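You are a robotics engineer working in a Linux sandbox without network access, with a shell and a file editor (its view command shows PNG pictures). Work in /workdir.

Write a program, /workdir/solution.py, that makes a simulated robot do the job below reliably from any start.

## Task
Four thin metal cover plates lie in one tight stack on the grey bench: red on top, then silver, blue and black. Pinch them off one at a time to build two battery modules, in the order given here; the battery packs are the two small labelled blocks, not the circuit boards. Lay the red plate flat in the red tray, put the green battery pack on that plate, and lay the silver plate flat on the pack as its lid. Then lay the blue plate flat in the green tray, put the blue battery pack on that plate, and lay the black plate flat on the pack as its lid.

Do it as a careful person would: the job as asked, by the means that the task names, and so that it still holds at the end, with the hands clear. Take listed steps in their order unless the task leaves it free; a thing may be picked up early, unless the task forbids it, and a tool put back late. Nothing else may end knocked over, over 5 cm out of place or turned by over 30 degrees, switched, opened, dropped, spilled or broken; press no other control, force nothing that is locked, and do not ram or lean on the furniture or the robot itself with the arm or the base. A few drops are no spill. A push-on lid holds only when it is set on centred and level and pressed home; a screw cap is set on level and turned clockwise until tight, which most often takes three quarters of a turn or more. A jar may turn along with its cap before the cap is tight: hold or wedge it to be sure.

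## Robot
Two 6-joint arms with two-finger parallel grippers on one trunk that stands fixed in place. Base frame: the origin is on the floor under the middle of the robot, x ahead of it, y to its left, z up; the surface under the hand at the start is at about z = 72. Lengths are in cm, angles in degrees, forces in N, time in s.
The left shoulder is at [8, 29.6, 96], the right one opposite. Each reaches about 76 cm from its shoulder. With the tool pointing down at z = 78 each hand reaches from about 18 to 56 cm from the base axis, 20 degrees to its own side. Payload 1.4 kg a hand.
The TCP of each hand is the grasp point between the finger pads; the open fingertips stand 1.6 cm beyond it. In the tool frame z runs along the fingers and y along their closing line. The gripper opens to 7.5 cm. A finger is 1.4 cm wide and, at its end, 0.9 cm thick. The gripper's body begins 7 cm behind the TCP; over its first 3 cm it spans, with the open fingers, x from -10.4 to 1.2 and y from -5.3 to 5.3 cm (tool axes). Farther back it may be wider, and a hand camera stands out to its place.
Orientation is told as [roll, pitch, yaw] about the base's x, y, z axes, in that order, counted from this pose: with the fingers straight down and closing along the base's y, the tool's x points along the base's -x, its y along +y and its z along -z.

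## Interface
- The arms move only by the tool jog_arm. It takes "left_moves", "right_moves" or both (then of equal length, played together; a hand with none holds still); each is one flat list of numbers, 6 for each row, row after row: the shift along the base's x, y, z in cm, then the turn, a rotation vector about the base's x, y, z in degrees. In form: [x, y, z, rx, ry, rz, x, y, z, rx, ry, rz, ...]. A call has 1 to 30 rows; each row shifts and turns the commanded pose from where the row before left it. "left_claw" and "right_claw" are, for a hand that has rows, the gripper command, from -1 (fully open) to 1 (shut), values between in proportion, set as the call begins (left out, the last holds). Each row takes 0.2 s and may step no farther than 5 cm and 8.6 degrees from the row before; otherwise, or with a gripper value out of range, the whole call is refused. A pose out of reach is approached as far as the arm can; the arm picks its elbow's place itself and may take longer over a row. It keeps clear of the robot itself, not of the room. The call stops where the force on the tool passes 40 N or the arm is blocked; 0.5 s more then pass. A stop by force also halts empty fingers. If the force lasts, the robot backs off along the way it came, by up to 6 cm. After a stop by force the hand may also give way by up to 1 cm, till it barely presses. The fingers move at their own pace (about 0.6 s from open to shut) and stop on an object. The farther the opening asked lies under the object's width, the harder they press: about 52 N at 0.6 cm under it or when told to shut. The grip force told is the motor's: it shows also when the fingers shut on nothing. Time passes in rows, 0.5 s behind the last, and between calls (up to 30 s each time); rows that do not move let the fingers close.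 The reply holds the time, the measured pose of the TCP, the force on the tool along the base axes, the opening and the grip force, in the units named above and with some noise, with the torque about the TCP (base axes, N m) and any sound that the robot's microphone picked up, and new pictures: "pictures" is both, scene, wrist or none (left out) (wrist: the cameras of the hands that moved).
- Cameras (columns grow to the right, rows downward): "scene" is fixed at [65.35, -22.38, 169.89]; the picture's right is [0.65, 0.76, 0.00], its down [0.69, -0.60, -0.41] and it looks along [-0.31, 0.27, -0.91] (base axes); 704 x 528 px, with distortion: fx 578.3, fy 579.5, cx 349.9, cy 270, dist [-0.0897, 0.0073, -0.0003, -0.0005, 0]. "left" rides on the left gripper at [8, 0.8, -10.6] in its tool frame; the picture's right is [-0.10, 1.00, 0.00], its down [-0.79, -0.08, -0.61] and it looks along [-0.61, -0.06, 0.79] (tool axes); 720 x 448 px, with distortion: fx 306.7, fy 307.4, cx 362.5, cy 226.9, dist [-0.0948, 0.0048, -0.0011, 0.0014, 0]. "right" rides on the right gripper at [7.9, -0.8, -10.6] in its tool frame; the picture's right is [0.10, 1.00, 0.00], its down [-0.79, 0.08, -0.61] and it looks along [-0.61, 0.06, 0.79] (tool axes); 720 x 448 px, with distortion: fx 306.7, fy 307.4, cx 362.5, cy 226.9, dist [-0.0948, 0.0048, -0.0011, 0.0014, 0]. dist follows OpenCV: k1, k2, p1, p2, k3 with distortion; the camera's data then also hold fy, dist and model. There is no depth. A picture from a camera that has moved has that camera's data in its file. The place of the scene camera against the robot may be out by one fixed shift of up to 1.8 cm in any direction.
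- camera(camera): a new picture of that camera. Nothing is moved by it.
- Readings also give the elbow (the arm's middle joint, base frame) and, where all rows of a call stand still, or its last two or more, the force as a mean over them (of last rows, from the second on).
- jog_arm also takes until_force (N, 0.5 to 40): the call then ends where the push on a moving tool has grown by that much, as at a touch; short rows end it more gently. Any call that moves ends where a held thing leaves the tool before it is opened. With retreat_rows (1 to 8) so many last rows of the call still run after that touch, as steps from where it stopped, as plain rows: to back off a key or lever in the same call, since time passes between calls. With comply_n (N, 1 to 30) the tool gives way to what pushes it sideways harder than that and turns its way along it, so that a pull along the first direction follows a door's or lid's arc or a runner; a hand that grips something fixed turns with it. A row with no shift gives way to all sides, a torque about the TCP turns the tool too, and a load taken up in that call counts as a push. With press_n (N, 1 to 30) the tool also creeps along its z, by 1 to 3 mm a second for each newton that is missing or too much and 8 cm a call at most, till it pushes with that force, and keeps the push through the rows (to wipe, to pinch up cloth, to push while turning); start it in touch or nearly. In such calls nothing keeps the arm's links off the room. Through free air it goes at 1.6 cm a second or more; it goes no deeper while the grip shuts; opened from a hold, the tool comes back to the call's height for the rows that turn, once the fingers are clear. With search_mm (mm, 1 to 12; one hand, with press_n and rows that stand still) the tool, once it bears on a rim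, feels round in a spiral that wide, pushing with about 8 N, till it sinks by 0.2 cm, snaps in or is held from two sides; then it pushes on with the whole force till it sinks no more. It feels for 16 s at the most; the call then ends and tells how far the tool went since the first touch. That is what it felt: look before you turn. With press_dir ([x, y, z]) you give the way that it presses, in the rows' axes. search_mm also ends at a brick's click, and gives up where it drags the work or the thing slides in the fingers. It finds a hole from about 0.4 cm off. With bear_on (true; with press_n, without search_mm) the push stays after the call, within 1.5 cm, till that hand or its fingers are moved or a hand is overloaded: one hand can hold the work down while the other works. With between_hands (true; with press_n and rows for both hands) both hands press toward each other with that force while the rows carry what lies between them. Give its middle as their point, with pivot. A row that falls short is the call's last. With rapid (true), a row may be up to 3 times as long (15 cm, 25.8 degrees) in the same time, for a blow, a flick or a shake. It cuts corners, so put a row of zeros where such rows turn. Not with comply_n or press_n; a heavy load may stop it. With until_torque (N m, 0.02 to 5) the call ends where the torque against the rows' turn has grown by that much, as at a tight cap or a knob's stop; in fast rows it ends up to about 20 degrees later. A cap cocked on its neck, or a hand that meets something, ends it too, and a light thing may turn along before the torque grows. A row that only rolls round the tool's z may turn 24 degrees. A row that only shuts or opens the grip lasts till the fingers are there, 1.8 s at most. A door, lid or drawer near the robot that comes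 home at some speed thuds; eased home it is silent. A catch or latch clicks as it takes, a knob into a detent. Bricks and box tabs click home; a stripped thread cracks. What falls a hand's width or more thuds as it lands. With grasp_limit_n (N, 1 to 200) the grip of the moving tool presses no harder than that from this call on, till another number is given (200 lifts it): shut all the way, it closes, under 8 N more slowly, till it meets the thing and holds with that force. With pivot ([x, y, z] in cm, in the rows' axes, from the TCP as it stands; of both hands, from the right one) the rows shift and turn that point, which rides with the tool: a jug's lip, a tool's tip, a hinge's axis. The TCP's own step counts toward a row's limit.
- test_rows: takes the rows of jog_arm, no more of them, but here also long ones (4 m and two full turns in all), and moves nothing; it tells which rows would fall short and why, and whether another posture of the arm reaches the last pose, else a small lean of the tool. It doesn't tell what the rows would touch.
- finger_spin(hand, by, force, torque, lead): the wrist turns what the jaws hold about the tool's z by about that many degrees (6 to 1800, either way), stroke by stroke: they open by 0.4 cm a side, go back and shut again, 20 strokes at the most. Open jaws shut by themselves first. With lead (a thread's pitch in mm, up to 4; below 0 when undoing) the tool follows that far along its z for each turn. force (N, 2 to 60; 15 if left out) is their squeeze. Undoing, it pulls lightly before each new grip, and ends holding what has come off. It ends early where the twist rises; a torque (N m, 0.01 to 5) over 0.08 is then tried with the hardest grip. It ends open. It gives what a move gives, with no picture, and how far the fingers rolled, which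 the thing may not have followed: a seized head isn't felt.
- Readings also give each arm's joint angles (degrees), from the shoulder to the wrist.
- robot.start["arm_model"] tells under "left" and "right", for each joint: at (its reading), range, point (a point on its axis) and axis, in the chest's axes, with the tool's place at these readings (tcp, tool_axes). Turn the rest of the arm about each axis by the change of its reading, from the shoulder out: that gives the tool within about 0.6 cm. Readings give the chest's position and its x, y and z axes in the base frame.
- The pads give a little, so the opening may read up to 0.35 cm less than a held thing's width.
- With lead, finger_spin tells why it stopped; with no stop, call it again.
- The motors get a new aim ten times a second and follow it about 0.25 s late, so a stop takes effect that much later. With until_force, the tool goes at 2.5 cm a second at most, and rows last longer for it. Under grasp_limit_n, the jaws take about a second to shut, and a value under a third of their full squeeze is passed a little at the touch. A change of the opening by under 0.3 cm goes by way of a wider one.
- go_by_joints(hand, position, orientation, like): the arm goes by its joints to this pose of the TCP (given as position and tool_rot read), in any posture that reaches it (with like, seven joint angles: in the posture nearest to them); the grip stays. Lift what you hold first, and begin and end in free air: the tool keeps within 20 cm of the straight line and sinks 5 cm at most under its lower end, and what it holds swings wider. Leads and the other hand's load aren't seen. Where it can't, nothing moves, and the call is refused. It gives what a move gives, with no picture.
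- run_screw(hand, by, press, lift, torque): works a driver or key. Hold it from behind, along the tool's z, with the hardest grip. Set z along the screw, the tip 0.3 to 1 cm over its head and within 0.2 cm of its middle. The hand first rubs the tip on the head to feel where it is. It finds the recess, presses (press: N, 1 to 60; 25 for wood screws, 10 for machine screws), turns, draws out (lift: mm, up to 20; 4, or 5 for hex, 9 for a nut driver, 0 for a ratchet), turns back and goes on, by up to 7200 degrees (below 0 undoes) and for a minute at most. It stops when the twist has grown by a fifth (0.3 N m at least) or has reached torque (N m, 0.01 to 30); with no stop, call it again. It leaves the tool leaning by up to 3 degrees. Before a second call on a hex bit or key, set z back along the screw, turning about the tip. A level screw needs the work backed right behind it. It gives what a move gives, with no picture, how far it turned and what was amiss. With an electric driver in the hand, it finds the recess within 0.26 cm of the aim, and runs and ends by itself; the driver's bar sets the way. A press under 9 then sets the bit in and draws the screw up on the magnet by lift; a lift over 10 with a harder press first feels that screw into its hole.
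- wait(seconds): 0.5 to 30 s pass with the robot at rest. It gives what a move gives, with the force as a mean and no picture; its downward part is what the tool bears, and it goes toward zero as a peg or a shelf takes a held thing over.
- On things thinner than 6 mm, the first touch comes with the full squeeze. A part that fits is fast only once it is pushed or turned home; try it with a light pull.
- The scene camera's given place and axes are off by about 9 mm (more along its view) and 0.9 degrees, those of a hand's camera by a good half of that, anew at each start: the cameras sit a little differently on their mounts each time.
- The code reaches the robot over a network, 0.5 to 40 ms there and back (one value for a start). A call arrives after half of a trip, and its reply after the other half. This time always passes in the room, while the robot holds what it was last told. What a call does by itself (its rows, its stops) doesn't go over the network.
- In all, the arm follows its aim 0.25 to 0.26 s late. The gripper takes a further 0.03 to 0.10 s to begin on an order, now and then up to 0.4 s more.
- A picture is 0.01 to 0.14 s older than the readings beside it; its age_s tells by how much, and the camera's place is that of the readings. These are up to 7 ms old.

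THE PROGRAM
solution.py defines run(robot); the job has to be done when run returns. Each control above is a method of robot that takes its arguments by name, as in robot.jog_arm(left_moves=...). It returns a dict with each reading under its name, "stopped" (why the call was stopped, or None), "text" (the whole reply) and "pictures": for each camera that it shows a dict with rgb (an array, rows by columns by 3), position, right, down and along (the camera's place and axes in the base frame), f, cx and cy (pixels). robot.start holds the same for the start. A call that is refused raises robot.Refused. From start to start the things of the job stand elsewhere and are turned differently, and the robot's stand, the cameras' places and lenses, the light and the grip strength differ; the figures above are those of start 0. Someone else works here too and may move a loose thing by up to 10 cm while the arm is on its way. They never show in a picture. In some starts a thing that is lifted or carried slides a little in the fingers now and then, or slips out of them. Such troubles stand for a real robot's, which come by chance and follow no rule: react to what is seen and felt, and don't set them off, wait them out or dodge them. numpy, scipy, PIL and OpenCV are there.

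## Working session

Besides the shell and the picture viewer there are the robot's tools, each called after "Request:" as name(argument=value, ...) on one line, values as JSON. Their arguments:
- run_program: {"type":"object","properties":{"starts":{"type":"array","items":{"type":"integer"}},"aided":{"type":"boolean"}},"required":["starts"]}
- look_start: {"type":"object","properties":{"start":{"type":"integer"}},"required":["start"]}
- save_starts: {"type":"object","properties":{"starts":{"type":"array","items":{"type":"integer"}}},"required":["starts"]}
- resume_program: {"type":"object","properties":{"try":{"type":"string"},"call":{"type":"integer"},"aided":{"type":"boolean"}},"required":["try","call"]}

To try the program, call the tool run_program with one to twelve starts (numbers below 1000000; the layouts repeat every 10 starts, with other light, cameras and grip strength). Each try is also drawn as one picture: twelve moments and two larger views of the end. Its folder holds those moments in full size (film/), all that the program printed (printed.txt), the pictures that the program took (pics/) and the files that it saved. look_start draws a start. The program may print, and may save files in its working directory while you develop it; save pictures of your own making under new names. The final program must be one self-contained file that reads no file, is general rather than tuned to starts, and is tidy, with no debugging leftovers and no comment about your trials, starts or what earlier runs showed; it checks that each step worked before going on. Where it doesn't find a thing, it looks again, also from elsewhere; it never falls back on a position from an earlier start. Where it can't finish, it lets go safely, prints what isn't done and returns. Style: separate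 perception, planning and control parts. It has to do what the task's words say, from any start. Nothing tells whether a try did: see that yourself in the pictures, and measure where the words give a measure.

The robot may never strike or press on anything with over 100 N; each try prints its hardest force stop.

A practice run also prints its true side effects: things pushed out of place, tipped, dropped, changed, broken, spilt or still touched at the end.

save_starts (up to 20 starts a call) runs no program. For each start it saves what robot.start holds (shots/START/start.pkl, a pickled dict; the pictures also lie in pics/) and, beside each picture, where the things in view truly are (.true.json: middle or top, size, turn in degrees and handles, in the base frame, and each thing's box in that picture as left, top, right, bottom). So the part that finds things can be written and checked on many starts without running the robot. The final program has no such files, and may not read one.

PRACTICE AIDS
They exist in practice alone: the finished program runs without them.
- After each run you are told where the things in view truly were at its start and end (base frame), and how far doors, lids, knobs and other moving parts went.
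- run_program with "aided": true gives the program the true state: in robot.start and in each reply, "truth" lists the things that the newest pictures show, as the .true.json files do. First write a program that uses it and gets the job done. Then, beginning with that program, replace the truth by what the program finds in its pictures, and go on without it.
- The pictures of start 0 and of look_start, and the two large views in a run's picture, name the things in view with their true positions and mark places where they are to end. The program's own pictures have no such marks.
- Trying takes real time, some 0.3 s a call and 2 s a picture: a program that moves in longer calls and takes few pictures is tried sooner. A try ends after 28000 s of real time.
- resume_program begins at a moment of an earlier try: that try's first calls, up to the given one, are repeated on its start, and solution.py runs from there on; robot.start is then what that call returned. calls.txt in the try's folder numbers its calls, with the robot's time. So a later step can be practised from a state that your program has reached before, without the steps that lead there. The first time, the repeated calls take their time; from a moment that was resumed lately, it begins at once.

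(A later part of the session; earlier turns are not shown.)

Request:
save_starts(starts=[120,121,122,123,124,125,126,127,128,129,130,131,132,133,134,135,136,137,138,139])

```text
shots/120: start.pkl, pics/000_scene.true.json, pics/000_right.true.json, pics/000_left.true.json
shots/121: start.pkl, pics/000_scene.true.json, pics/000_right.true.json, pics/000_left.true.json
shots/122: start.pkl, pics/000_scene.true.json, pics/000_right.true.json, pics/000_left.true.json
shots/123: start.pkl, pics/000_scene.true.json, pics/000_right.true.json, pics/000_left.true.json
shots/124: start.pkl, pics/000_scene.true.json, pics/000_right.true.json, pics/000_left.true.json
shots/125: start.pkl, pics/000_scene.true.json, pics/000_right.true.json, pics/000_left.true.json
shots/126: start.pkl, pics/000_scene.true.json, pics/000_right.true.json, pics/000_left.true.json
shots/127: start.pkl, pics/000_scene.true.json, pics/000_right.true.json, pics/000_left.true.json
shots/128: start.pkl, pics/000_scene.true.json, pics/000_right.true.json, pics/000_left.true.json
shots/129: start.pkl, pics/000_scene.true.json, pics/000_right.true.json, pics/000_left.true.json
shots/130: start.pkl, pics/000_scene.true.json, pics/000_right.true.json, pics/000_left.true.json
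shots/131: start.pkl, pics/000_scene.true.json, pics/000_right.true.json, pics/000_left.true.json
shots/132: start.pkl, pics/000_scene.true.json, pics/000_right.true.json, pics/000_left.true.json
shots/133: start.pkl, pics/000_scene.true.json, pics/000_right.true.json, pics/000_left.true.json
shots/134: start.pkl, pics/000_scene.true.json, pics/000_right.true.json, pics/000_left.true.json
shots/135: start.pkl, pics/000_scene.true.json, pics/000_right.true.json, pics/000_left.true.json
shots/136: start.pkl, pics/000_scene.true.json, pics/000_right.true.json, pics/000_left.true.json
shots/137: start.pkl, pics/000_scene.true.json, pics/000_right.true.json, pics/000_left.true.json
shots/138: start.pkl, pics/000_scene.true.json, pics/000_right.true.json, pics/000_left.true.json
shots/139: start.pkl, pics/000_scene.true.json, pics/000_right.true.json, pics/000_left.true.json
```

Request:
save_starts(starts=[140,141,142,143,144,145,146,147,148,149,150,151,152,153,154,155,156,157,158,159])

```text
shots/140: start.pkl, pics/000_scene.true.json, pics/000_right.true.json, pics/000_left.true.json
shots/141: start.pkl, pics/000_scene.true.json, pics/000_right.true.json, pics/000_left.true.json
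shots/142: start.pkl, pics/000_scene.true.json, pics/000_right.true.json, pics/000_left.true.json
shots/143: start.pkl, pics/000_scene.true.json, pics/000_right.true.json, pics/000_left.true.json
shots/144: start.pkl, pics/000_scene.true.json, pics/000_right.true.json, pics/000_left.true.json
shots/145: start.pkl, pics/000_scene.true.json, pics/000_right.true.json, pics/000_left.true.json
shots/146: start.pkl, pics/000_scene.true.json, pics/000_right.true.json, pics/000_left.true.json
shots/147: start.pkl, pics/000_scene.true.json, pics/000_right.true.json, pics/000_left.true.json
shots/148: start.pkl, pics/000_scene.true.json, pics/000_right.true.json, pics/000_left.true.json
shots/149: start.pkl, pics/000_scene.true.json, pics/000_right.true.json, pics/000_left.true.json
shots/150: start.pkl, pics/000_scene.true.json, pics/000_right.true.json, pics/000_left.true.json
shots/151: start.pkl, pics/000_scene.true.json, pics/000_right.true.json, pics/000_left.true.json
shots/152: start.pkl, pics/000_scene.true.json, pics/000_right.true.json, pics/000_left.true.json
shots/153: start.pkl, pics/000_scene.true.json, pics/000_right.true.json, pics/000_left.true.json
shots/154: start.pkl, pics/000_scene.true.json, pics/000_right.true.json, pics/000_left.true.json
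shots/155: start.pkl, pics/000_scene.true.json, pics/000_right.true.json, pics/000_left.true.json
shots/156: start.pkl, pics/000_scene.true.json, pics/000_right.true.json, pics/000_left.true.json
shots/157: start.pkl, pics/000_scene.true.json, pics/000_right.true.json, pics/000_left.true.json
shots/158: start.pkl, pics/000_scene.true.json, pics/000_right.true.json, pics/000_left.true.json
shots/159: start.pkl, pics/000_scene.true.json, pics/000_right.true.json, pics/000_left.true.json
```

Request:
save_starts(starts=[160,161,162,163,164,165,166,167,168,169,170,171,172,173,174,175,176,177,178,179])

```text
shots/160: start.pkl, pics/000_scene.true.json, pics/000_right.true.json, pics/000_left.true.json
shots/161: start.pkl, pics/000_scene.true.json, pics/000_right.true.json, pics/000_left.true.json
shots/162: start.pkl, pics/000_scene.true.json, pics/000_right.true.json, pics/000_left.true.json
shots/163: start.pkl, pics/000_scene.true.json, pics/000_right.true.json, pics/000_left.true.json
shots/164: start.pkl, pics/000_scene.true.json, pics/000_right.true.json, pics/000_left.true.json
shots/165: start.pkl, pics/000_scene.true.json, pics/000_right.true.json, pics/000_left.true.json
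shots/166: start.pkl, pics/000_scene.true.json, pics/000_right.true.json, pics/000_left.true.json
shots/167: start.pkl, pics/000_scene.true.json, pics/000_right.true.json, pics/000_left.true.json
shots/168: start.pkl, pics/000_scene.true.json, pics/000_right.true.json, pics/000_left.true.json
shots/169: start.pkl, pics/000_scene.true.json, pics/000_right.true.json, pics/000_left.true.json
shots/170: start.pkl, pics/000_scene.true.json, pics/000_right.true.json, pics/000_left.true.json
shots/171: start.pkl, pics/000_scene.true.json, pics/000_right.true.json, pics/000_left.true.json
shots/172: start.pkl, pics/000_scene.true.json, pics/000_right.true.json, pics/000_left.true.json
shots/173: start.pkl, pics/000_scene.true.json, pics/000_right.true.json, pics/000_left.true.json
shots/174: start.pkl, pics/000_scene.true.json, pics/000_right.true.json, pics/000_left.true.json
shots/175: start.pkl, pics/000_scene.true.json, pics/000_right.true.json, pics/000_left.true.json
shots/176: start.pkl, pics/000_scene.true.json, pics/000_right.true.json, pics/000_left.true.json
shots/177: start.pkl, pics/000_scene.true.json, pics/000_right.true.json, pics/000_left.true.json
shots/178: start.pkl, pics/000_scene.true.json, pics/000_right.true.json, pics/000_left.true.json
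shots/179: start.pkl, pics/000_scene.true.json, pics/000_right.true.json, pics/000_left.true.json
```

```bash
cd /workdir && ls && wc -l src/*.py && cat build.sh && cat src/00_head.py src/10_geometry.py src/20_views.py
```

```text
__pycache__
bak
build.sh
dev
pics
runs
shots
solution.py
src
start0
   36 src/00_head.py
  166 src/10_geometry.py
  103 src/20_views.py
  250 src/30_outlines.py
  159 src/40_calibration.py
  307 src/50_world.py
  285 src/60_planning.py
  161 src/70_control.py
  248 src/80_handling.py
  186 src/90_job.py
 1901 total
#!/bin/bash
cd /workdir; cat src/[0-9]*.py "$@" > solution.py; python3 -m py_compile solution.py && echo built
"""Builds two battery modules from a tight stack of four thin cover plates.

Perception fits the outlines of the known things to the pictures and, from the same fits,
calibrates the soft arms and the cameras. Planning chooses grips, places and routes that the arms
reach. Control moves an arm against its joint friction. The job does each step, looks whether it
worked, and redoes what did not. Lengths are in cm, angles in degrees, forces in N.
"""

from collections import Counter, defaultdict
from copy import copy
from dataclasses import dataclass, replace
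from itertools import compress, product

import cv2
import numpy as np
from scipy.linalg import block_diag
from scipy.spatial.transform import Rotation

SIDES = ("left", "right")
BENCH_Z = 72.0
BENCH_AREA = np.array([[20.0, 76.0], [-48.0, 52.0]])
CARRY_Z = BENCH_Z + 4.4
TIP_BEYOND_TCP = 1.6
TIP_EDGE = 0.25
FULL_OPENING = 7.5
PINCH_DEPTH = 0.1
TRAY_FLOOR = 0.4
TRAY_INSIDE = (18.8, 11.8)


class Setback(Exception):
    """A step did not work; the job looks again and retries."""


class Lost(Exception):
    """A thing was not found, so the job cannot go on."""


# ---------------------------------------------------------------------------
# Geometry
# ---------------------------------------------------------------------------

def rotation(vector):
    """Matrix of a rotation vector in degrees."""
    return cv2.Rodrigues(np.radians(np.asarray(vector, float)))[0]


def rotation_vector(matrix):
    """Rotation vector, in degrees, of a matrix."""
    return Rotation.from_matrix(matrix).as_rotvec(degrees=True)


def attitude(yaw, lean=0.0, roll=0.0):
    """Axes turned by yaw, with the fingers leaning forward and the closing line rolled."""
    return rotation([0, 0, yaw]) @ rotation([0, -lean, 0]) @ rotation([roll, 0, 0])


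def wrapped(angle, period=360.0):
    return (angle + period / 2) % period - period / 2


def skew(v):
    return np.array([[0, -v[2], v[1]], [v[2], 0, -v[0]], [-v[1], v[0], 0]])


def nearest_rotation(matrix):
    left, _, right = np.linalg.svd(matrix)
    return left @ right


def twist_transfer(offset):
    """Maps a small twist (cm, degrees) at one point to the same motion at a point that far away."""
    matrix = np.eye(6)
    matrix[:3, 3:] = -np.radians(skew(offset))
    return matrix


def twist_axes(R):
    """Maps a twist given in the axes R to the axes that R is given in."""
    return np.kron(np.eye(2), R)


class Pose:
    """A rigid placement. Things have x along their length and z up; a hand has its origin between
    the fingertips, y along the closing line and z from the fingertips toward the wrist."""

    def __init__(self, p=(0.0, 0.0, 0.0), R=None):
        self.p = np.array(p, float)
        self.R = np.eye(3) if R is None else R

    @classmethod
    def level(cls, x, y, z, yaw):
        return cls([x, y, z], attitude(yaw))

    @classmethod
    def of_twist(cls, twist):
        return cls(twist[:3], rotation(twist[3:]))

    def __matmul__(self, other):
        if isinstance(other, Pose):
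            return Pose(self.p + self.R @ other.p, self.R @ other.R)
        return np.asarray(other, float) @ self.R.T + self.p

    @property
    def inverse(self):
        return Pose(-self.R.T @ self.p, self.R.T)

    @property
    def twist(self):
        return np.r_[self.p, rotation_vector(self.R)]

    @property
    def yaw(self):
        return np.degrees(np.arctan2(self.R[1, 0], self.R[0, 0]))

    @property
    def tilt(self):
        return np.degrees(np.arccos(np.clip(self.R[2, 2], -1, 1)))

    def shifted(self, shift):
        return Pose(self.p + shift, self.R)

    def raised(self, height):
        return self.shifted([0, 0, height])

    def turned(self, angle):
        """The same placement turned about its own z axis."""
        return Pose(self.p, self.R @ attitude(angle))

    def step_to(self, other):
        """Shift and turn, in the outer axes, that lead from this placement to the other."""
        return np.r_[other.p - self.p, rotation_vector(other.R @ self.R.T)]

    def distance(self, other):
        """Distance as seen from above."""
        return np.linalg.norm(self.p[:2] - other.p[:2])


class Chain:
    """The nominal kinematics of one arm: it swings, bends in three joints, rolls and spins."""

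    MOVING = [0, 1, 3, 4, 5, 6]
    SQUARE = np.array([0.0, 0.0, 90.0, 90.0, 90.0, 0.0])
    TOOL_IN_HAND = Pose([0, 0, TIP_BEYOND_TCP], np.diag([-1.0, 1.0, -1.0]))

    def __init__(self, start, side):
        model = start["arm_model"][side]
        chest = Pose(start["chest position"], nearest_rotation(np.transpose(start["chest axes"])))
        tool = chest @ Pose(model["tcp"], nearest_rotation(np.transpose(model["tool_axes"])))
        axes = np.array(model["axis"])[self.MOVING] @ chest.R.T
        self.side = side
        self.limits = np.array(model["range"])[self.MOVING]
        self.hand, self.axes, self.points = self.bend(
            tool @ self.TOOL_IN_HAND.inverse, axes / np.linalg.norm(axes, axis=1, keepdims=True),
            chest @ np.array(model["point"])[self.MOVING], self.SQUARE - np.array(model["at"])[self.MOVING])
        self.wrist = np.r_[self.points[5, :2], self.points[4, 2]]

    @staticmethod
    def bend(hand, axes, points, angles):
        """The hand, the joints' axes and points on them, after the joints have turned by these angles."""
        link, new_axes, new_points = Pose(), [], []
        for axis, point, angle in zip(axes, points, angles):
            new_axes.append(link.R @ axis)
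            new_points.append(link @ point)
            turn = rotation(axis * angle)
            link = link @ Pose(point - turn @ point, turn)
        return link @ hand, np.array(new_axes), np.array(new_points)

    def forward(self, joints):
        """The hand, and the twist that one degree of each joint gives it."""
        hand, axes, points = self.bend(self.hand, self.axes, self.points, joints - self.SQUARE)
        return hand, np.vstack([np.radians(np.cross(axes, hand.p - points)).T, axes.T])

    def inverse(self, hand):
        """The joint angles, elbow up, that put the hand there; None if the arm is too short."""
        wrist = hand @ (self.hand.inverse @ self.wrist) - self.points[0]
        swing = np.degrees(np.arctan2(wrist[1], wrist[0]))
        pitch, roll, spin = Rotation.from_matrix(attitude(-swing) @ hand.R).as_euler("YXZ", degrees=True)
        links = np.diff(np.vstack([self.points[:4], self.wrist]), axis=0)
        mount, upper, fore, last = links[:, 0] + 1j * links[:, 2]
        goal = np.hypot(*wrist[:2]) + 1j * wrist[2] - mount - last * np.exp(-1j * np.radians(pitch))
        cosine = (abs(goal) ** 2 - abs(upper) ** 2 - abs(fore) ** 2) / (2 * abs(upper * fore))
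        if abs(cosine) > 1:
            return None
        elbow = np.angle(fore / upper) + np.arccos(cosine)
        shoulder, elbow = np.degrees([np.angle((upper + fore * np.exp(-1j * elbow)) / goal), elbow])
        angles = np.array([swing, shoulder, elbow, pitch - shoulder - elbow, roll, spin])
        return self.SQUARE + angles * np.sign(self.axes.sum(1))

    def read_hand(self, reading):
        roll, pitch, yaw = reading[self.side + "_tool_rot"]
        R = attitude(yaw, -pitch, roll)
        return Pose(reading[self.side + "_position"] - TIP_BEYOND_TCP * R[:, 2], R)

    def read_joints(self, reading):
        """The joint angles, sharpened by the finer reading of the tool's position."""
        joints = np.array(reading[self.side + "_joint angles"])[self.MOVING]
        hand, jacobian = self.forward(joints)
        weight = np.array([6.0, 6.0, 6.0, 1.0, 1.0, 1.0])
        system = np.vstack([jacobian * weight[:, None], np.eye(6)])
        error = np.r_[hand.step_to(self.read_hand(reading)) * weight, np.zeros(6)]
        return joints + np.linalg.lstsq(system, error, rcond=None)[0]


# ---------------------------------------------------------------------------
# Perception: pictures
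# ---------------------------------------------------------------------------

LEAST_CHROMA = {"red": 0.3, "green": 0.15, "blue": 0.24}
GREYS = {"silver": (0.25, 9.0), "black": (-1.0, 0.62)}


class View:
    """One picture with its lens, and the calibration's best guess of where it was taken from."""

    def __init__(self, camera, picture, joints=None):
        self.camera, self.joints = camera, joints
        self.focal = np.array([picture["f"], picture.get("fy", picture["f"])])
        self.centre = np.array([picture["cx"], picture["cy"]])
        self.distortion = np.array(picture.get("dist", np.zeros(5)), float)
        self.pose = reported_pose(picture)
        self.doubt = np.zeros((6, 6))
        self.image = white_balanced(picture["rgb"])
        self.hidden = np.zeros(self.image.shape[:2], np.uint8)

    def pixels(self, local):
        """Pixels of points given in the camera's axes; far outside the picture where not in view."""
        depth = np.maximum(local[..., 2], 1e-3)
        x, y = local[..., 0] / depth, local[..., 1] / depth
        r2 = x * x + y * y
        k1, k2, p1, p2, k3 = self.distortion
        radial = 1 + r2 * (k1 + r2 * (k2 + r2 * k3))
        bent = np.stack([x * radial + 2 * p1 * x * y + p2 * (r2 + 2 * x * x),
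                         y * radial + 2 * p2 * x * y + p1 * (r2 + 2 * y * y)], -1)
        return np.where((r2 < 3.5)[..., None], bent * self.focal + self.centre, -1e4)

    def project(self, points):
        return self.pixels(self.pose.inverse @ points)

    def doubt_at(self, pose):
        """Covariance, in its own axes, that the camera's uncertainty lends to a thing's pose."""
        transfer = twist_axes(pose.R.T) @ twist_transfer(pose.p - self.pose.p)
        return transfer @ self.doubt @ transfer.T

    def behind(self, solids, margin):
        """A copy of the view that these convex solids, widened by a margin in pixels, block."""
        view = copy(self)
        view.hidden = self.hidden.copy()
        for corners in solids:
            local = self.pose.inverse @ corners
            if local[:, 2].max() > 0:
                local[:, 2] = np.maximum(local[:, 2], 0.56 * np.linalg.norm(local[:, :2], axis=1) + 1e-3)
                hull = cv2.convexHull(np.round(self.pixels(local)).astype(np.int32))
                cv2.fillConvexPoly(view.hidden, hull, 1)
                cv2.polylines(view.hidden, [hull], True, 1, 2 * int(margin) + 1)
        return view

    def colours(self, pixels):
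        """Colours at a grid of pixels; not a number outside the picture and where it is blocked."""
        where = pixels.astype(np.float32)
        colours = cv2.remap(self.image, where, None, cv2.INTER_LINEAR, borderValue=(np.nan,) * 3)
        colours[cv2.remap(self.hidden, where, None, cv2.INTER_NEAREST) > 0] = np.nan
        return colours


def reported_pose(picture):
    axes = np.transpose([picture["right"], picture["down"], picture["along"]])
    return Pose(picture["position"], nearest_rotation(axes))


def white_balanced(rgb):
    """The picture scaled so that the grey of the bench is (1, 1, 1)."""
    image = rgb.astype(np.float32)
    colours = image[::5, ::5].reshape(-1, 3)
    light = colours.mean(1)
    greys = colours[(np.ptp(colours, axis=1) < 0.25 * light) & (light > np.percentile(light, 60))]
    return image / np.median(greys if len(greys) else colours, axis=0).clip(1)


def chroma(colours, name):
    red, green, blue = np.moveaxis(colours, -1, 0)
    if name == "red":
        return red - np.maximum(green, blue)
    if name == "green":
        return green - np.maximum(np.maximum(red, 2.5 * red - 1.5 * blue), 1.4 * blue - 0.4 * green)
    return blue - np.maximum(red, 2 * green - blue)


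def purity(colours, name):
    """Above 1 where the colours pass as the named one."""
    light = colours.mean(-1)
    if name in GREYS:
        darkest, lightest = GREYS[name]
        neutral = 2 - np.ptp(colours, axis=-1) / (0.25 * light + 0.05)
        return np.minimum(neutral, 1 + 5 * np.minimum(light - darkest, lightest - light))
    return chroma(colours, name) / (LEAST_CHROMA[name] * (light + 0.06))


def hand_solids(opening):
    """Corners, in the hand's axes, of the two fingers and the gripper's body."""
    finger = np.array([[-0.4, 0, 0], [0.25, 0, 0], [-0.4, 0.3, 0], [0.8, 0, 1.6], [-0.5, 0.7, 2.4],
                       [2.6, 0, 8.0], [-1.3, 0, 7.0], [-1.3, 2.0, 6.4], [-0.6, 2.0, 8.6]])
    finger[:, 1] += opening / 2
    body = np.array(list(product((-0.6, 4.0), (-4.0, 4.0), (7.9, 11.0))))
    return [finger, finger * [1, -1, 1], body]
```

```bash
cd /workdir && cat src/30_outlines.py src/40_calibration.py
```

```text
# ---------------------------------------------------------------------------
# Perception: finding a thing in a picture and fitting its outline
# ---------------------------------------------------------------------------

def ring(length, width, radius, height, middle=(0.0, 0.0)):
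    """Corners of a level rectangle with rounded corners."""
    angles = np.radians(np.linspace(0, 90, 4) + np.arange(0, 360, 90)[:, None])
    x = np.array([[1], [-1], [-1], [1]]) * (length / 2 - radius) + radius * np.cos(angles)
    y = np.array([[1], [1], [-1], [-1]]) * (width / 2 - radius) + radius * np.sin(angles)
    return np.c_[x.ravel() + middle[0], y.ravel() + middle[1], np.full(x.size, height)]


class Profiles:
    """Colours along lines that cross an outline from within, in steps of half a pixel."""

    PADDING = 5

    def __init__(self, view, pixels, normals, reach):
        steps = np.arange(-2 * (reach + self.PADDING), 2 * (reach + self.PADDING) + 1) / 2
        self.colours = view.colours(pixels[:, None] + normals[:, None] * steps[:, None])
        self.offsets = self.at(steps[None], 0)[0]

    def at(self, values, shift):
        """For each place on the lines, the value that many pixels farther out."""
        first = int(2 * (self.PADDING + shift))
        return values[:, first:values.shape[1] - 4 * self.PADDING + first]

    def drop(self, values):
        return self.at(values, -1) - self.at(values, 1)


def colour_edge(profiles, colour):
    """Strength of the edge at which a colour ends, and where such an edge is plausible."""
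    values, pure = chroma(profiles.colours, colour), purity(profiles.colours, colour)
    plausible = (profiles.at(pure, -3) > 1) & (profiles.at(values, 3) < 0.35 * profiles.at(values, -3))
    return profiles.drop(values), plausible & (profiles.drop(values) > 0.025)


def body_edge(profiles, colour):
    """The same, but without a say where the colour goes on beyond the outline."""
    strength, plausible = colour_edge(profiles, colour)
    goes_on = (purity(profiles.colours, colour) > 1).mean(1) > 0.8
    return np.where(goes_on[:, None] & ~plausible.any(1, keepdims=True), np.nan, strength), plausible


def label_edge(profiles, colour):
    """The same for the edge of a dark label or seam on a coloured ground."""
    values, pure = chroma(profiles.colours, colour), purity(profiles.colours, colour)
    plausible = (profiles.at(pure, 2) > 1) & (profiles.at(values, -2) < 0.5 * profiles.at(values, 2))
    return -profiles.drop(values), plausible & (profiles.drop(values) < -0.02)


def face_edge(profiles, colour):
    """The same for the first sharp change, of whatever colour, at which a plate's smooth face ends."""
    colours = sum(np.roll(profiles.colours, shift, 0) for shift in (-1, 0, 1)) / 3
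    change = np.linalg.norm(np.roll(colours, -2, 1) - np.roll(colours, 2, 1), axis=2)
    step, roughness = profiles.at(change, 0), np.maximum(profiles.at(change, -3), profiles.at(change, -4))
    plausible = (profiles.at(purity(colours, colour), -3) > 1) & (step > 2 * roughness + 0.04)
    return step, plausible & (step >= profiles.at(change, -0.5)) & (step >= profiles.at(change, 0.5))


@dataclass(frozen=True, eq=False)
class Shape:
    """A kind of thing: the convex contours that show, the turns that change its look, and how wide
    the fingers open for it."""

    name: str
    size: tuple
    contours: tuple
    opening: float = FULL_OPENING
    turns: tuple = (0,)

    @property
    def body(self):
        length, width, height = self.size
        return np.vstack([ring(length, width, 0.05, 0.0), ring(length, width, 0.05, height)])

    def lowest_corner(self, pose):
        corners = pose @ self.body
        return corners[corners[:, 2].argmin()]

    def footprint(self, margin=0.0, spacing=0.3):
        """A grid of points on the underside."""
        xs, ys = (np.linspace(-extent / 2 - margin, extent / 2 + margin, int(extent / spacing) + 2)
                  for extent in self.size[:2])
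        return np.array(list(product(xs, ys, [0.0])))


TRAY = Shape("tray", (20.0, 13.0, 2.5),
             ((np.vstack([ring(19.67, 12.67, 0.9, 0.0), ring(20.0, 13.0, 1.0, 2.2)]), colour_edge),))
PACK = Shape("pack", (7.0, 3.8, 2.2),
             ((np.vstack([ring(6.9, 3.7, 0.3, 0.65), ring(6.9, 3.7, 0.3, 2.05)]), body_edge),
              (ring(4.35, 2.8, 0.02, 2.2, (0.6, 0)), label_edge)), opening=6.4, turns=(0, 180))
PACK_ON_SIDE = Shape("pack", (7.0, 2.2, 3.8),
                     ((ring(6.7, 1.5, 0.2, 3.75, (0, 0.27)), body_edge),
                      (ring(6.0, 0.4, 0.02, 3.8, (0, -0.68)), label_edge)), opening=4.4, turns=(0, 180))
PLATE = Shape("plate", (8.0, 5.0, 0.2), ((ring(7.7, 4.75, 0.05, 0.2), face_edge),), opening=6.2)
GREY_RIM = 0.16


def outline(view, pose, corners, spacing=3.0):
    """Evenly spaced points on the outline of a convex solid: in its own axes, as pixels, and normals."""
    local = view.pose.inverse @ pose @ corners
    if local[:, 2].min() < 1:
        return np.zeros((0, 3)), np.zeros((0, 2)), np.zeros((0, 2))
    flat = local[:, :2] / local[:, 2:]
    first = cv2.convexHull(flat.astype(np.float32), returnPoints=False)[:, 0]
    last = np.roll(first, -1)
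    ends = np.r_[0, np.cumsum(np.linalg.norm(flat[first] - flat[last], axis=1))]
    count = int(np.clip(ends[-1] * view.focal[0] / spacing, 40, 200))
    along = np.interp((np.arange(count) + 0.5) / count * ends[-1], ends, np.arange(len(ends)))
    first, last, share = first[along.astype(int)], last[along.astype(int)], along % 1
    share = share * local[first, 2] / (share * local[first, 2] + (1 - share) * local[last, 2])
    runs = corners[last] - corners[first]
    points = corners[first] + share[:, None] * runs
    pixels = view.project(pose @ points)
    tangents = view.project(pose @ (points + 1e-3 * runs)) - pixels
    tangents /= np.linalg.norm(tangents, axis=1, keepdims=True) + 1e-12
    return points, pixels, np.c_[tangents[:, 1], -tangents[:, 0]]


def find_edges(view, pixels, normals, cue, colour, reach):
    """How far out along each normal the edge lies (not a number if nowhere), and which are in view."""
    profiles = Profiles(view, pixels, normals, reach)
    strength, plausible = cue(profiles, colour)
    score = np.where(plausible, np.sqrt(np.abs(strength)), 0) * np.exp(-0.5 * (profiles.offsets / reach) ** 2)
    rows = np.arange(len(pixels))
    best = np.clip(np.nan_to_num(score).argmax(1), 1, len(profiles.offsets) - 2)
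    before, peak, after = (strength[rows, best + step] for step in (-1, 0, 1))
    fraction = np.clip(0.5 * (after - before) / np.maximum(2 * peak - before - after, 1e-6), -1, 1)
    offsets = np.where(score[rows, best] > 0, profiles.offsets[best] + fraction / 2, np.nan)
    return offsets, np.isfinite(strength[:, np.abs(profiles.offsets) <= 2]).all(1)


def share_in_view(view, shape, pose):
    """The share of a thing's outline that nothing would hide."""
    pixels = outline(view, pose, shape.contours[0][0])[1]
    return np.isfinite(view.colours(pixels[None])[0, :, 0]).mean() if len(pixels) else 0.0


@dataclass
class Sighting:
    """A fitted outline. For a twist t of the pose, |matrix @ t - misfit| tells how ill it would fit."""

    pose: Pose
    in_camera: Pose
    matrix: np.ndarray
    misfit: np.ndarray
    visible: float
    support: float
    surprise: float


def fit_outline(view, shape, colour, guess, covariance, sigmas=2):
    """Moves a guessed pose, as far as its covariance allows, until the contours lie on the edges.
    The edge of a grey face may show on either side of the plate's bare rim."""
    prior = np.linalg.inv(covariance)
    twist, ceiling = np.zeros(6), 45
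    rim = GREY_RIM * view.focal[0] / np.linalg.norm(guess.p - view.pose.p) if colour in GREYS else 0.0
    for _ in range(8):
        pose = guess @ Pose.of_twist(twist)
        slopes, offsets, visible = [], [], []
        for corners, cue in shape.contours:
            points, pixels, normals = outline(view, pose, corners)
            if not len(points):
                return None
            moved = [view.project(pose @ Pose.of_twist(step) @ points) for step in 0.01 * np.eye(6)]
            slopes.append(np.einsum("knc,nc->nk", (moved - pixels) / 0.01, normals))
            spread = np.sqrt(np.median(np.einsum("nk,kl,nl->n", slopes[-1], covariance, slopes[-1])))
            reach = int(np.clip(sigmas * spread, 3, ceiling))
            found, seen = find_edges(view, pixels + rim / 2 * normals, normals, cue, colour, reach + int(rim / 2))
            offsets.append(found)
            visible.append(seen)
        slopes, offsets, visible = np.vstack(slopes), np.concatenate(offsets), np.concatenate(visible)
        found = np.isfinite(offsets)
        if found.sum() < 12:
            return None
        slopes, offsets, step = slopes[found], offsets[found], np.zeros(6)
        scale = max(0.5, reach / 4)
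        for _ in range(5):
            on_rim = np.clip(offsets - slopes @ step, -rim / 2, rim / 2) * 0.85
            weights = 24 / len(found) / (scale ** 2 + (offsets - on_rim - slopes @ step) ** 2)
            step = np.linalg.solve(slopes.T * weights @ slopes + prior,
                                   slopes.T * weights @ (offsets - on_rim) - prior @ twist)
        twist += step
        ceiling = max(3, int(0.62 * reach))
    pose, misfit = guess @ Pose.of_twist(twist), offsets - on_rim - slopes @ step
    blur_bias = np.r_[np.sqrt(weights), 1 / (0.4 + rim / 2)]
    system = np.vstack([np.c_[slopes, misfit] * np.sqrt(weights)[:, None], np.zeros(7)])
    reduced = np.linalg.qr(np.c_[blur_bias, system], mode="r")[1:7, 1:]
    support = np.count_nonzero((np.abs(misfit) < 1.3) & visible[found]) / max(visible.sum(), 1)
    return Sighting(pose, view.pose.inverse @ pose, reduced[:, :6], reduced[:, 6],
                    visible.mean(), support, twist @ prior @ twist)


def box(x, y, length, width):
    return (np.abs(x) < length / 2) & (np.abs(y) < width / 2)


def patterns(shape, x, y):
    """Weights, over a top view of the shape, for its colour, for edges along y, and for any edge."""
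    length, width, _ = shape.size
    inside = box(x, y, length - 0.5, width - 0.5)
    around = box(x, y, length + 2.4, width + 2.4) & ~box(x, y, length + 0.8, width + 0.8)
    parts = [[(0.6, inside), (-0.4, around)]]
    if shape is PACK:
        parts = [[(0.45, inside & ~box(x, y, 4.6, 3.0)), (-0.3, box(x, y, 3.4, 2.4)), (-0.25, around)]]
    if shape is PLATE:
        ends = box(np.abs(x) - length / 2 + 0.1, y, 0.5, width - 0.8)
        sides = box(x, np.abs(y) - width / 2 + 0.1, length - 0.8, 0.5)
        face = box(x, y, length - 1.6, width - 1.6)
        parts = [[(0.4, inside), (-0.1, around)], [(0.3, ends), (-0.3, sides)], [(-0.3, face)]]
    return [sum(weight * region / region.sum() for weight, region in part).astype(np.float32) for part in parts]


def edge_map(colours):
    """Sharp edges as complex numbers of a size up to 1, whose angle is twice that of the edge's normal."""
    smooth = cv2.GaussianBlur(colours, (3, 3), 0)
    gradients = cv2.Sobel(smooth, -1, 1, 0) + 1j * cv2.Sobel(smooth, -1, 0, 1)
    squares = np.nan_to_num((gradients ** 2).sum(2) / 64)
    squares = cv2.blur(squares.real, (5, 5)) + 1j * cv2.blur(squares.imag, (5, 5))
    return squares / (np.abs(squares) + 0.035 ** 2)


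def search(view, shape, colour, height, area, count):
    """Scores and poses at which a level thing at that height is likeliest to be, within an area."""
    cell = 0.5 if shape is TRAY else 0.24
    half = int((np.hypot(*shape.size[:2]) / 2 + 2) / cell)
    xs, ys = (np.arange(low - half * cell, high + half * cell, cell / 2) for low, high in area)
    grid = np.dstack([*np.meshgrid(xs, ys), np.full((len(ys), len(xs)), height + 0.8 * shape.size[2])])
    colours = view.colours(view.project(grid))
    match = np.nan_to_num(np.clip(2 * (purity(colours, colour) - 1), -1, 1))[::2, ::2]
    edges = edge_map(colours)[::2, ::2]
    u, v = np.meshgrid(*[np.arange(-half, half + 1) * cell] * 2)
    yaws, scores = np.arange(0, 180, 7.5), []
    for turn in np.exp(-1j * np.radians(yaws)):
        local = (u + 1j * v) * turn
        features = match, (edges * turn ** 2).real, np.abs(edges)
        scores.append(sum(cv2.filter2D(feature.astype(np.float32), -1, weights)
                          for feature, weights in zip(features, patterns(shape, local.real, local.imag))))
    scores, grid = np.array(scores)[:, half:-half, half:-half], grid[::2, ::2][half:-half, half:-half]
    found = []
    for _ in range(count):
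        yaw, row, column = best = np.unravel_index(scores.argmax(), scores.shape)
        if scores[best] > 0.25:
            found.append((scores[best], Pose.level(*grid[row, column, :2], height, yaws[yaw])))
        scores[:, np.linalg.norm(grid - grid[row, column], axis=2) < 0.5 * shape.size[1]] = 0
    return found


# ---------------------------------------------------------------------------
# Perception: calibrating the arms and cameras from the fitted outlines
# ---------------------------------------------------------------------------

class Unknowns:
    """A block of errors to be estimated, with the covariance that they have beforehand."""

    def __init__(self, covariance):
        self.covariance, self.information = covariance, np.linalg.inv(covariance)
        self.errors = np.zeros(len(covariance))
        self.index = None


class Landmark(Unknowns):
    """The pose of a thing for as long as it stays put."""

    def __init__(self, anchor, covariance):
        super().__init__(covariance)
        self.anchor = anchor

    @property
    def pose(self):
        return self.anchor @ Pose.of_twist(self.errors)


class SceneCameraModel(Unknowns):
    def __init__(self, picture):
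        super().__init__(np.diag([1.0, 1.0, 1.0, 0.8, 0.8, 0.8]) ** 2)
        self.nominal = reported_pose(picture)

    def camera(self, _joints):
        """The camera's pose, and the twist that each error gives it."""
        return self.nominal @ Pose.of_twist(self.errors), twist_axes(self.nominal.R)


class ArmModel(Unknowns):
    """Where a hand and its camera truly are: the joints are offset and sag, the mounts are off."""

    JOINTS, STAND, MOUNT = slice(0, 9), slice(9, 15), slice(15, 21)

    def __init__(self, start, side):
        offsets, sag = [1.0, 1.5, 1.5, 4.0, 1.5, 3.0], [0.6, 0.6, 0.6]
        stand, mount = [2.0, 1.0, 1.0, 1.2, 1.2, 1.2], [0.3, 0.3, 0.3, 0.35, 0.35, 0.35]
        super().__init__(np.diag(offsets + sag + stand + mount) ** 2)
        self.chain = Chain(start, side)
        self.shoulder = Pose(self.chain.points[0])
        self.nominal_mount = self.chain.read_hand(start).inverse @ reported_pose(start["pictures"][side])

    @property
    def stand(self):
        return self.shoulder @ Pose.of_twist(self.errors[self.STAND]) @ self.shoulder.inverse

    @property
    def mount(self):
        return self.nominal_mount @ Pose.of_twist(self.errors[self.MOUNT])

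    def deflection(self, joints):
        """Maps the joints' errors to the angles by which the joints stand off their readings."""
        levers = self.chain.forward(joints)[1][2]
        return np.c_[np.eye(6), np.diag(levers)[:, 1:4]]

    def hand(self, joints):
        return self.stand @ self.chain.forward(joints + self.deflection(joints) @ self.errors[self.JOINTS])[0]

    def camera(self, joints):
        """The camera's pose, and the twist that each error gives it."""
        deflection, stand = self.deflection(joints), self.stand
        hand, jacobian = self.chain.forward(joints + deflection @ self.errors[self.JOINTS])
        hand = stand @ hand
        camera = hand @ self.mount
        by_joints = twist_transfer(camera.p - hand.p) @ twist_axes(stand.R) @ jacobian @ deflection
        return camera, np.c_[by_joints, twist_transfer(camera.p - self.shoulder.p), twist_axes(camera.R)]

    def joints_for(self, hand):
        """The joint readings at which the hand is truly there; None if the arm is too short."""
        angles = self.chain.inverse(self.stand.inverse @ hand)
        if angles is None:
            return None
        unsagged = angles - self.errors[:6]
        return angles - self.deflection(unsagged) @ self.errors[self.JOINTS]


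@dataclass
class Observation:
    model: Unknowns
    joints: np.ndarray
    landmark: Landmark
    in_camera: Pose
    matrix: np.ndarray
    misfit: np.ndarray


class Calibration:
    """A robust least-squares estimate of all camera, arm and landmark errors from all sightings."""

    PLAY = np.diag([0.06, 0.06, 0.06, 0.15, 0.15, 0.15]) ** 2

    def __init__(self, start):
        self.blocks, self.observations, self.covariance = [], [], np.zeros((0, 0))
        self.models = {side: self.include(ArmModel(start, side)) for side in SIDES}
        self.models["scene"] = self.include(SceneCameraModel(start["pictures"]["scene"]))

    def include(self, block):
        block.index = len(self.covariance) + np.arange(len(block.errors))
        self.blocks.append(block)
        self.covariance = block_diag(self.covariance, block.covariance)
        return block

    def place(self, view):
        """Gives a view the present estimate of its camera's pose."""
        model = self.models[view.camera]
        view.pose, jacobian = model.camera(view.joints)
        view.doubt = jacobian @ self.covariance[np.ix_(model.index, model.index)] @ jacobian.T + self.PLAY

    @staticmethod
    def leverage(camera, pose):
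        """Maps a twist of the camera to the twist by which a thing seems to move."""
        return -twist_axes(pose.R.T) @ twist_transfer(pose.p - camera.p)

    def linearise(self, model, joints, landmark):
        """The landmark's pose in the camera's axes, its change with the errors, and their indices."""
        camera, jacobian = model.camera(joints)
        pose = landmark.pose
        slopes = np.c_[self.leverage(camera, pose) @ jacobian, np.eye(6)]
        return camera.inverse @ pose, slopes, np.r_[model.index, landmark.index]

    def doubt(self, view, landmark):
        """Covariance of the pose in which the landmark should show in this view."""
        _, slopes, index = self.linearise(self.models[view.camera], view.joints, landmark)
        leverage = self.leverage(view.pose, landmark.pose)
        return slopes @ self.covariance[np.ix_(index, index)] @ slopes.T + leverage @ self.PLAY @ leverage.T

    def add(self, view, landmark, sighting):
        play = sighting.matrix @ self.leverage(view.pose, sighting.pose)
        whiten = np.linalg.inv(np.linalg.cholesky(np.eye(6) + play @ self.PLAY @ play.T))
        self.observations.append(Observation(self.models[view.camera], view.joints, landmark,
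                                             sighting.in_camera, whiten @ sighting.matrix,
                                             whiten @ sighting.misfit))
        self.improve(trusted=self.observations[-1])
        self.improve()
        self.place(view)

    def improve(self, trusted=None):
        """One Gauss-Newton step in which ill-fitting observations, but for a trusted one, count little."""
        information = block_diag(*(block.information for block in self.blocks))
        gradient = information @ np.concatenate([block.errors for block in self.blocks])
        for seen in self.observations:
            in_camera, slopes, index = self.linearise(seen.model, seen.joints, seen.landmark)
            residual = seen.matrix @ (seen.in_camera.inverse @ in_camera).twist - seen.misfit
            slopes = seen.matrix @ slopes
            weight = 1 if seen is trusted else 1 / (1 + residual @ residual / 12)
            information[np.ix_(index, index)] += weight * slopes.T @ slopes
            gradient[index] += weight * slopes.T @ residual
        self.covariance = np.linalg.inv(information)
        step = self.covariance @ gradient
        for block in self.blocks:
            block.errors = block.errors - step[block.index]
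```

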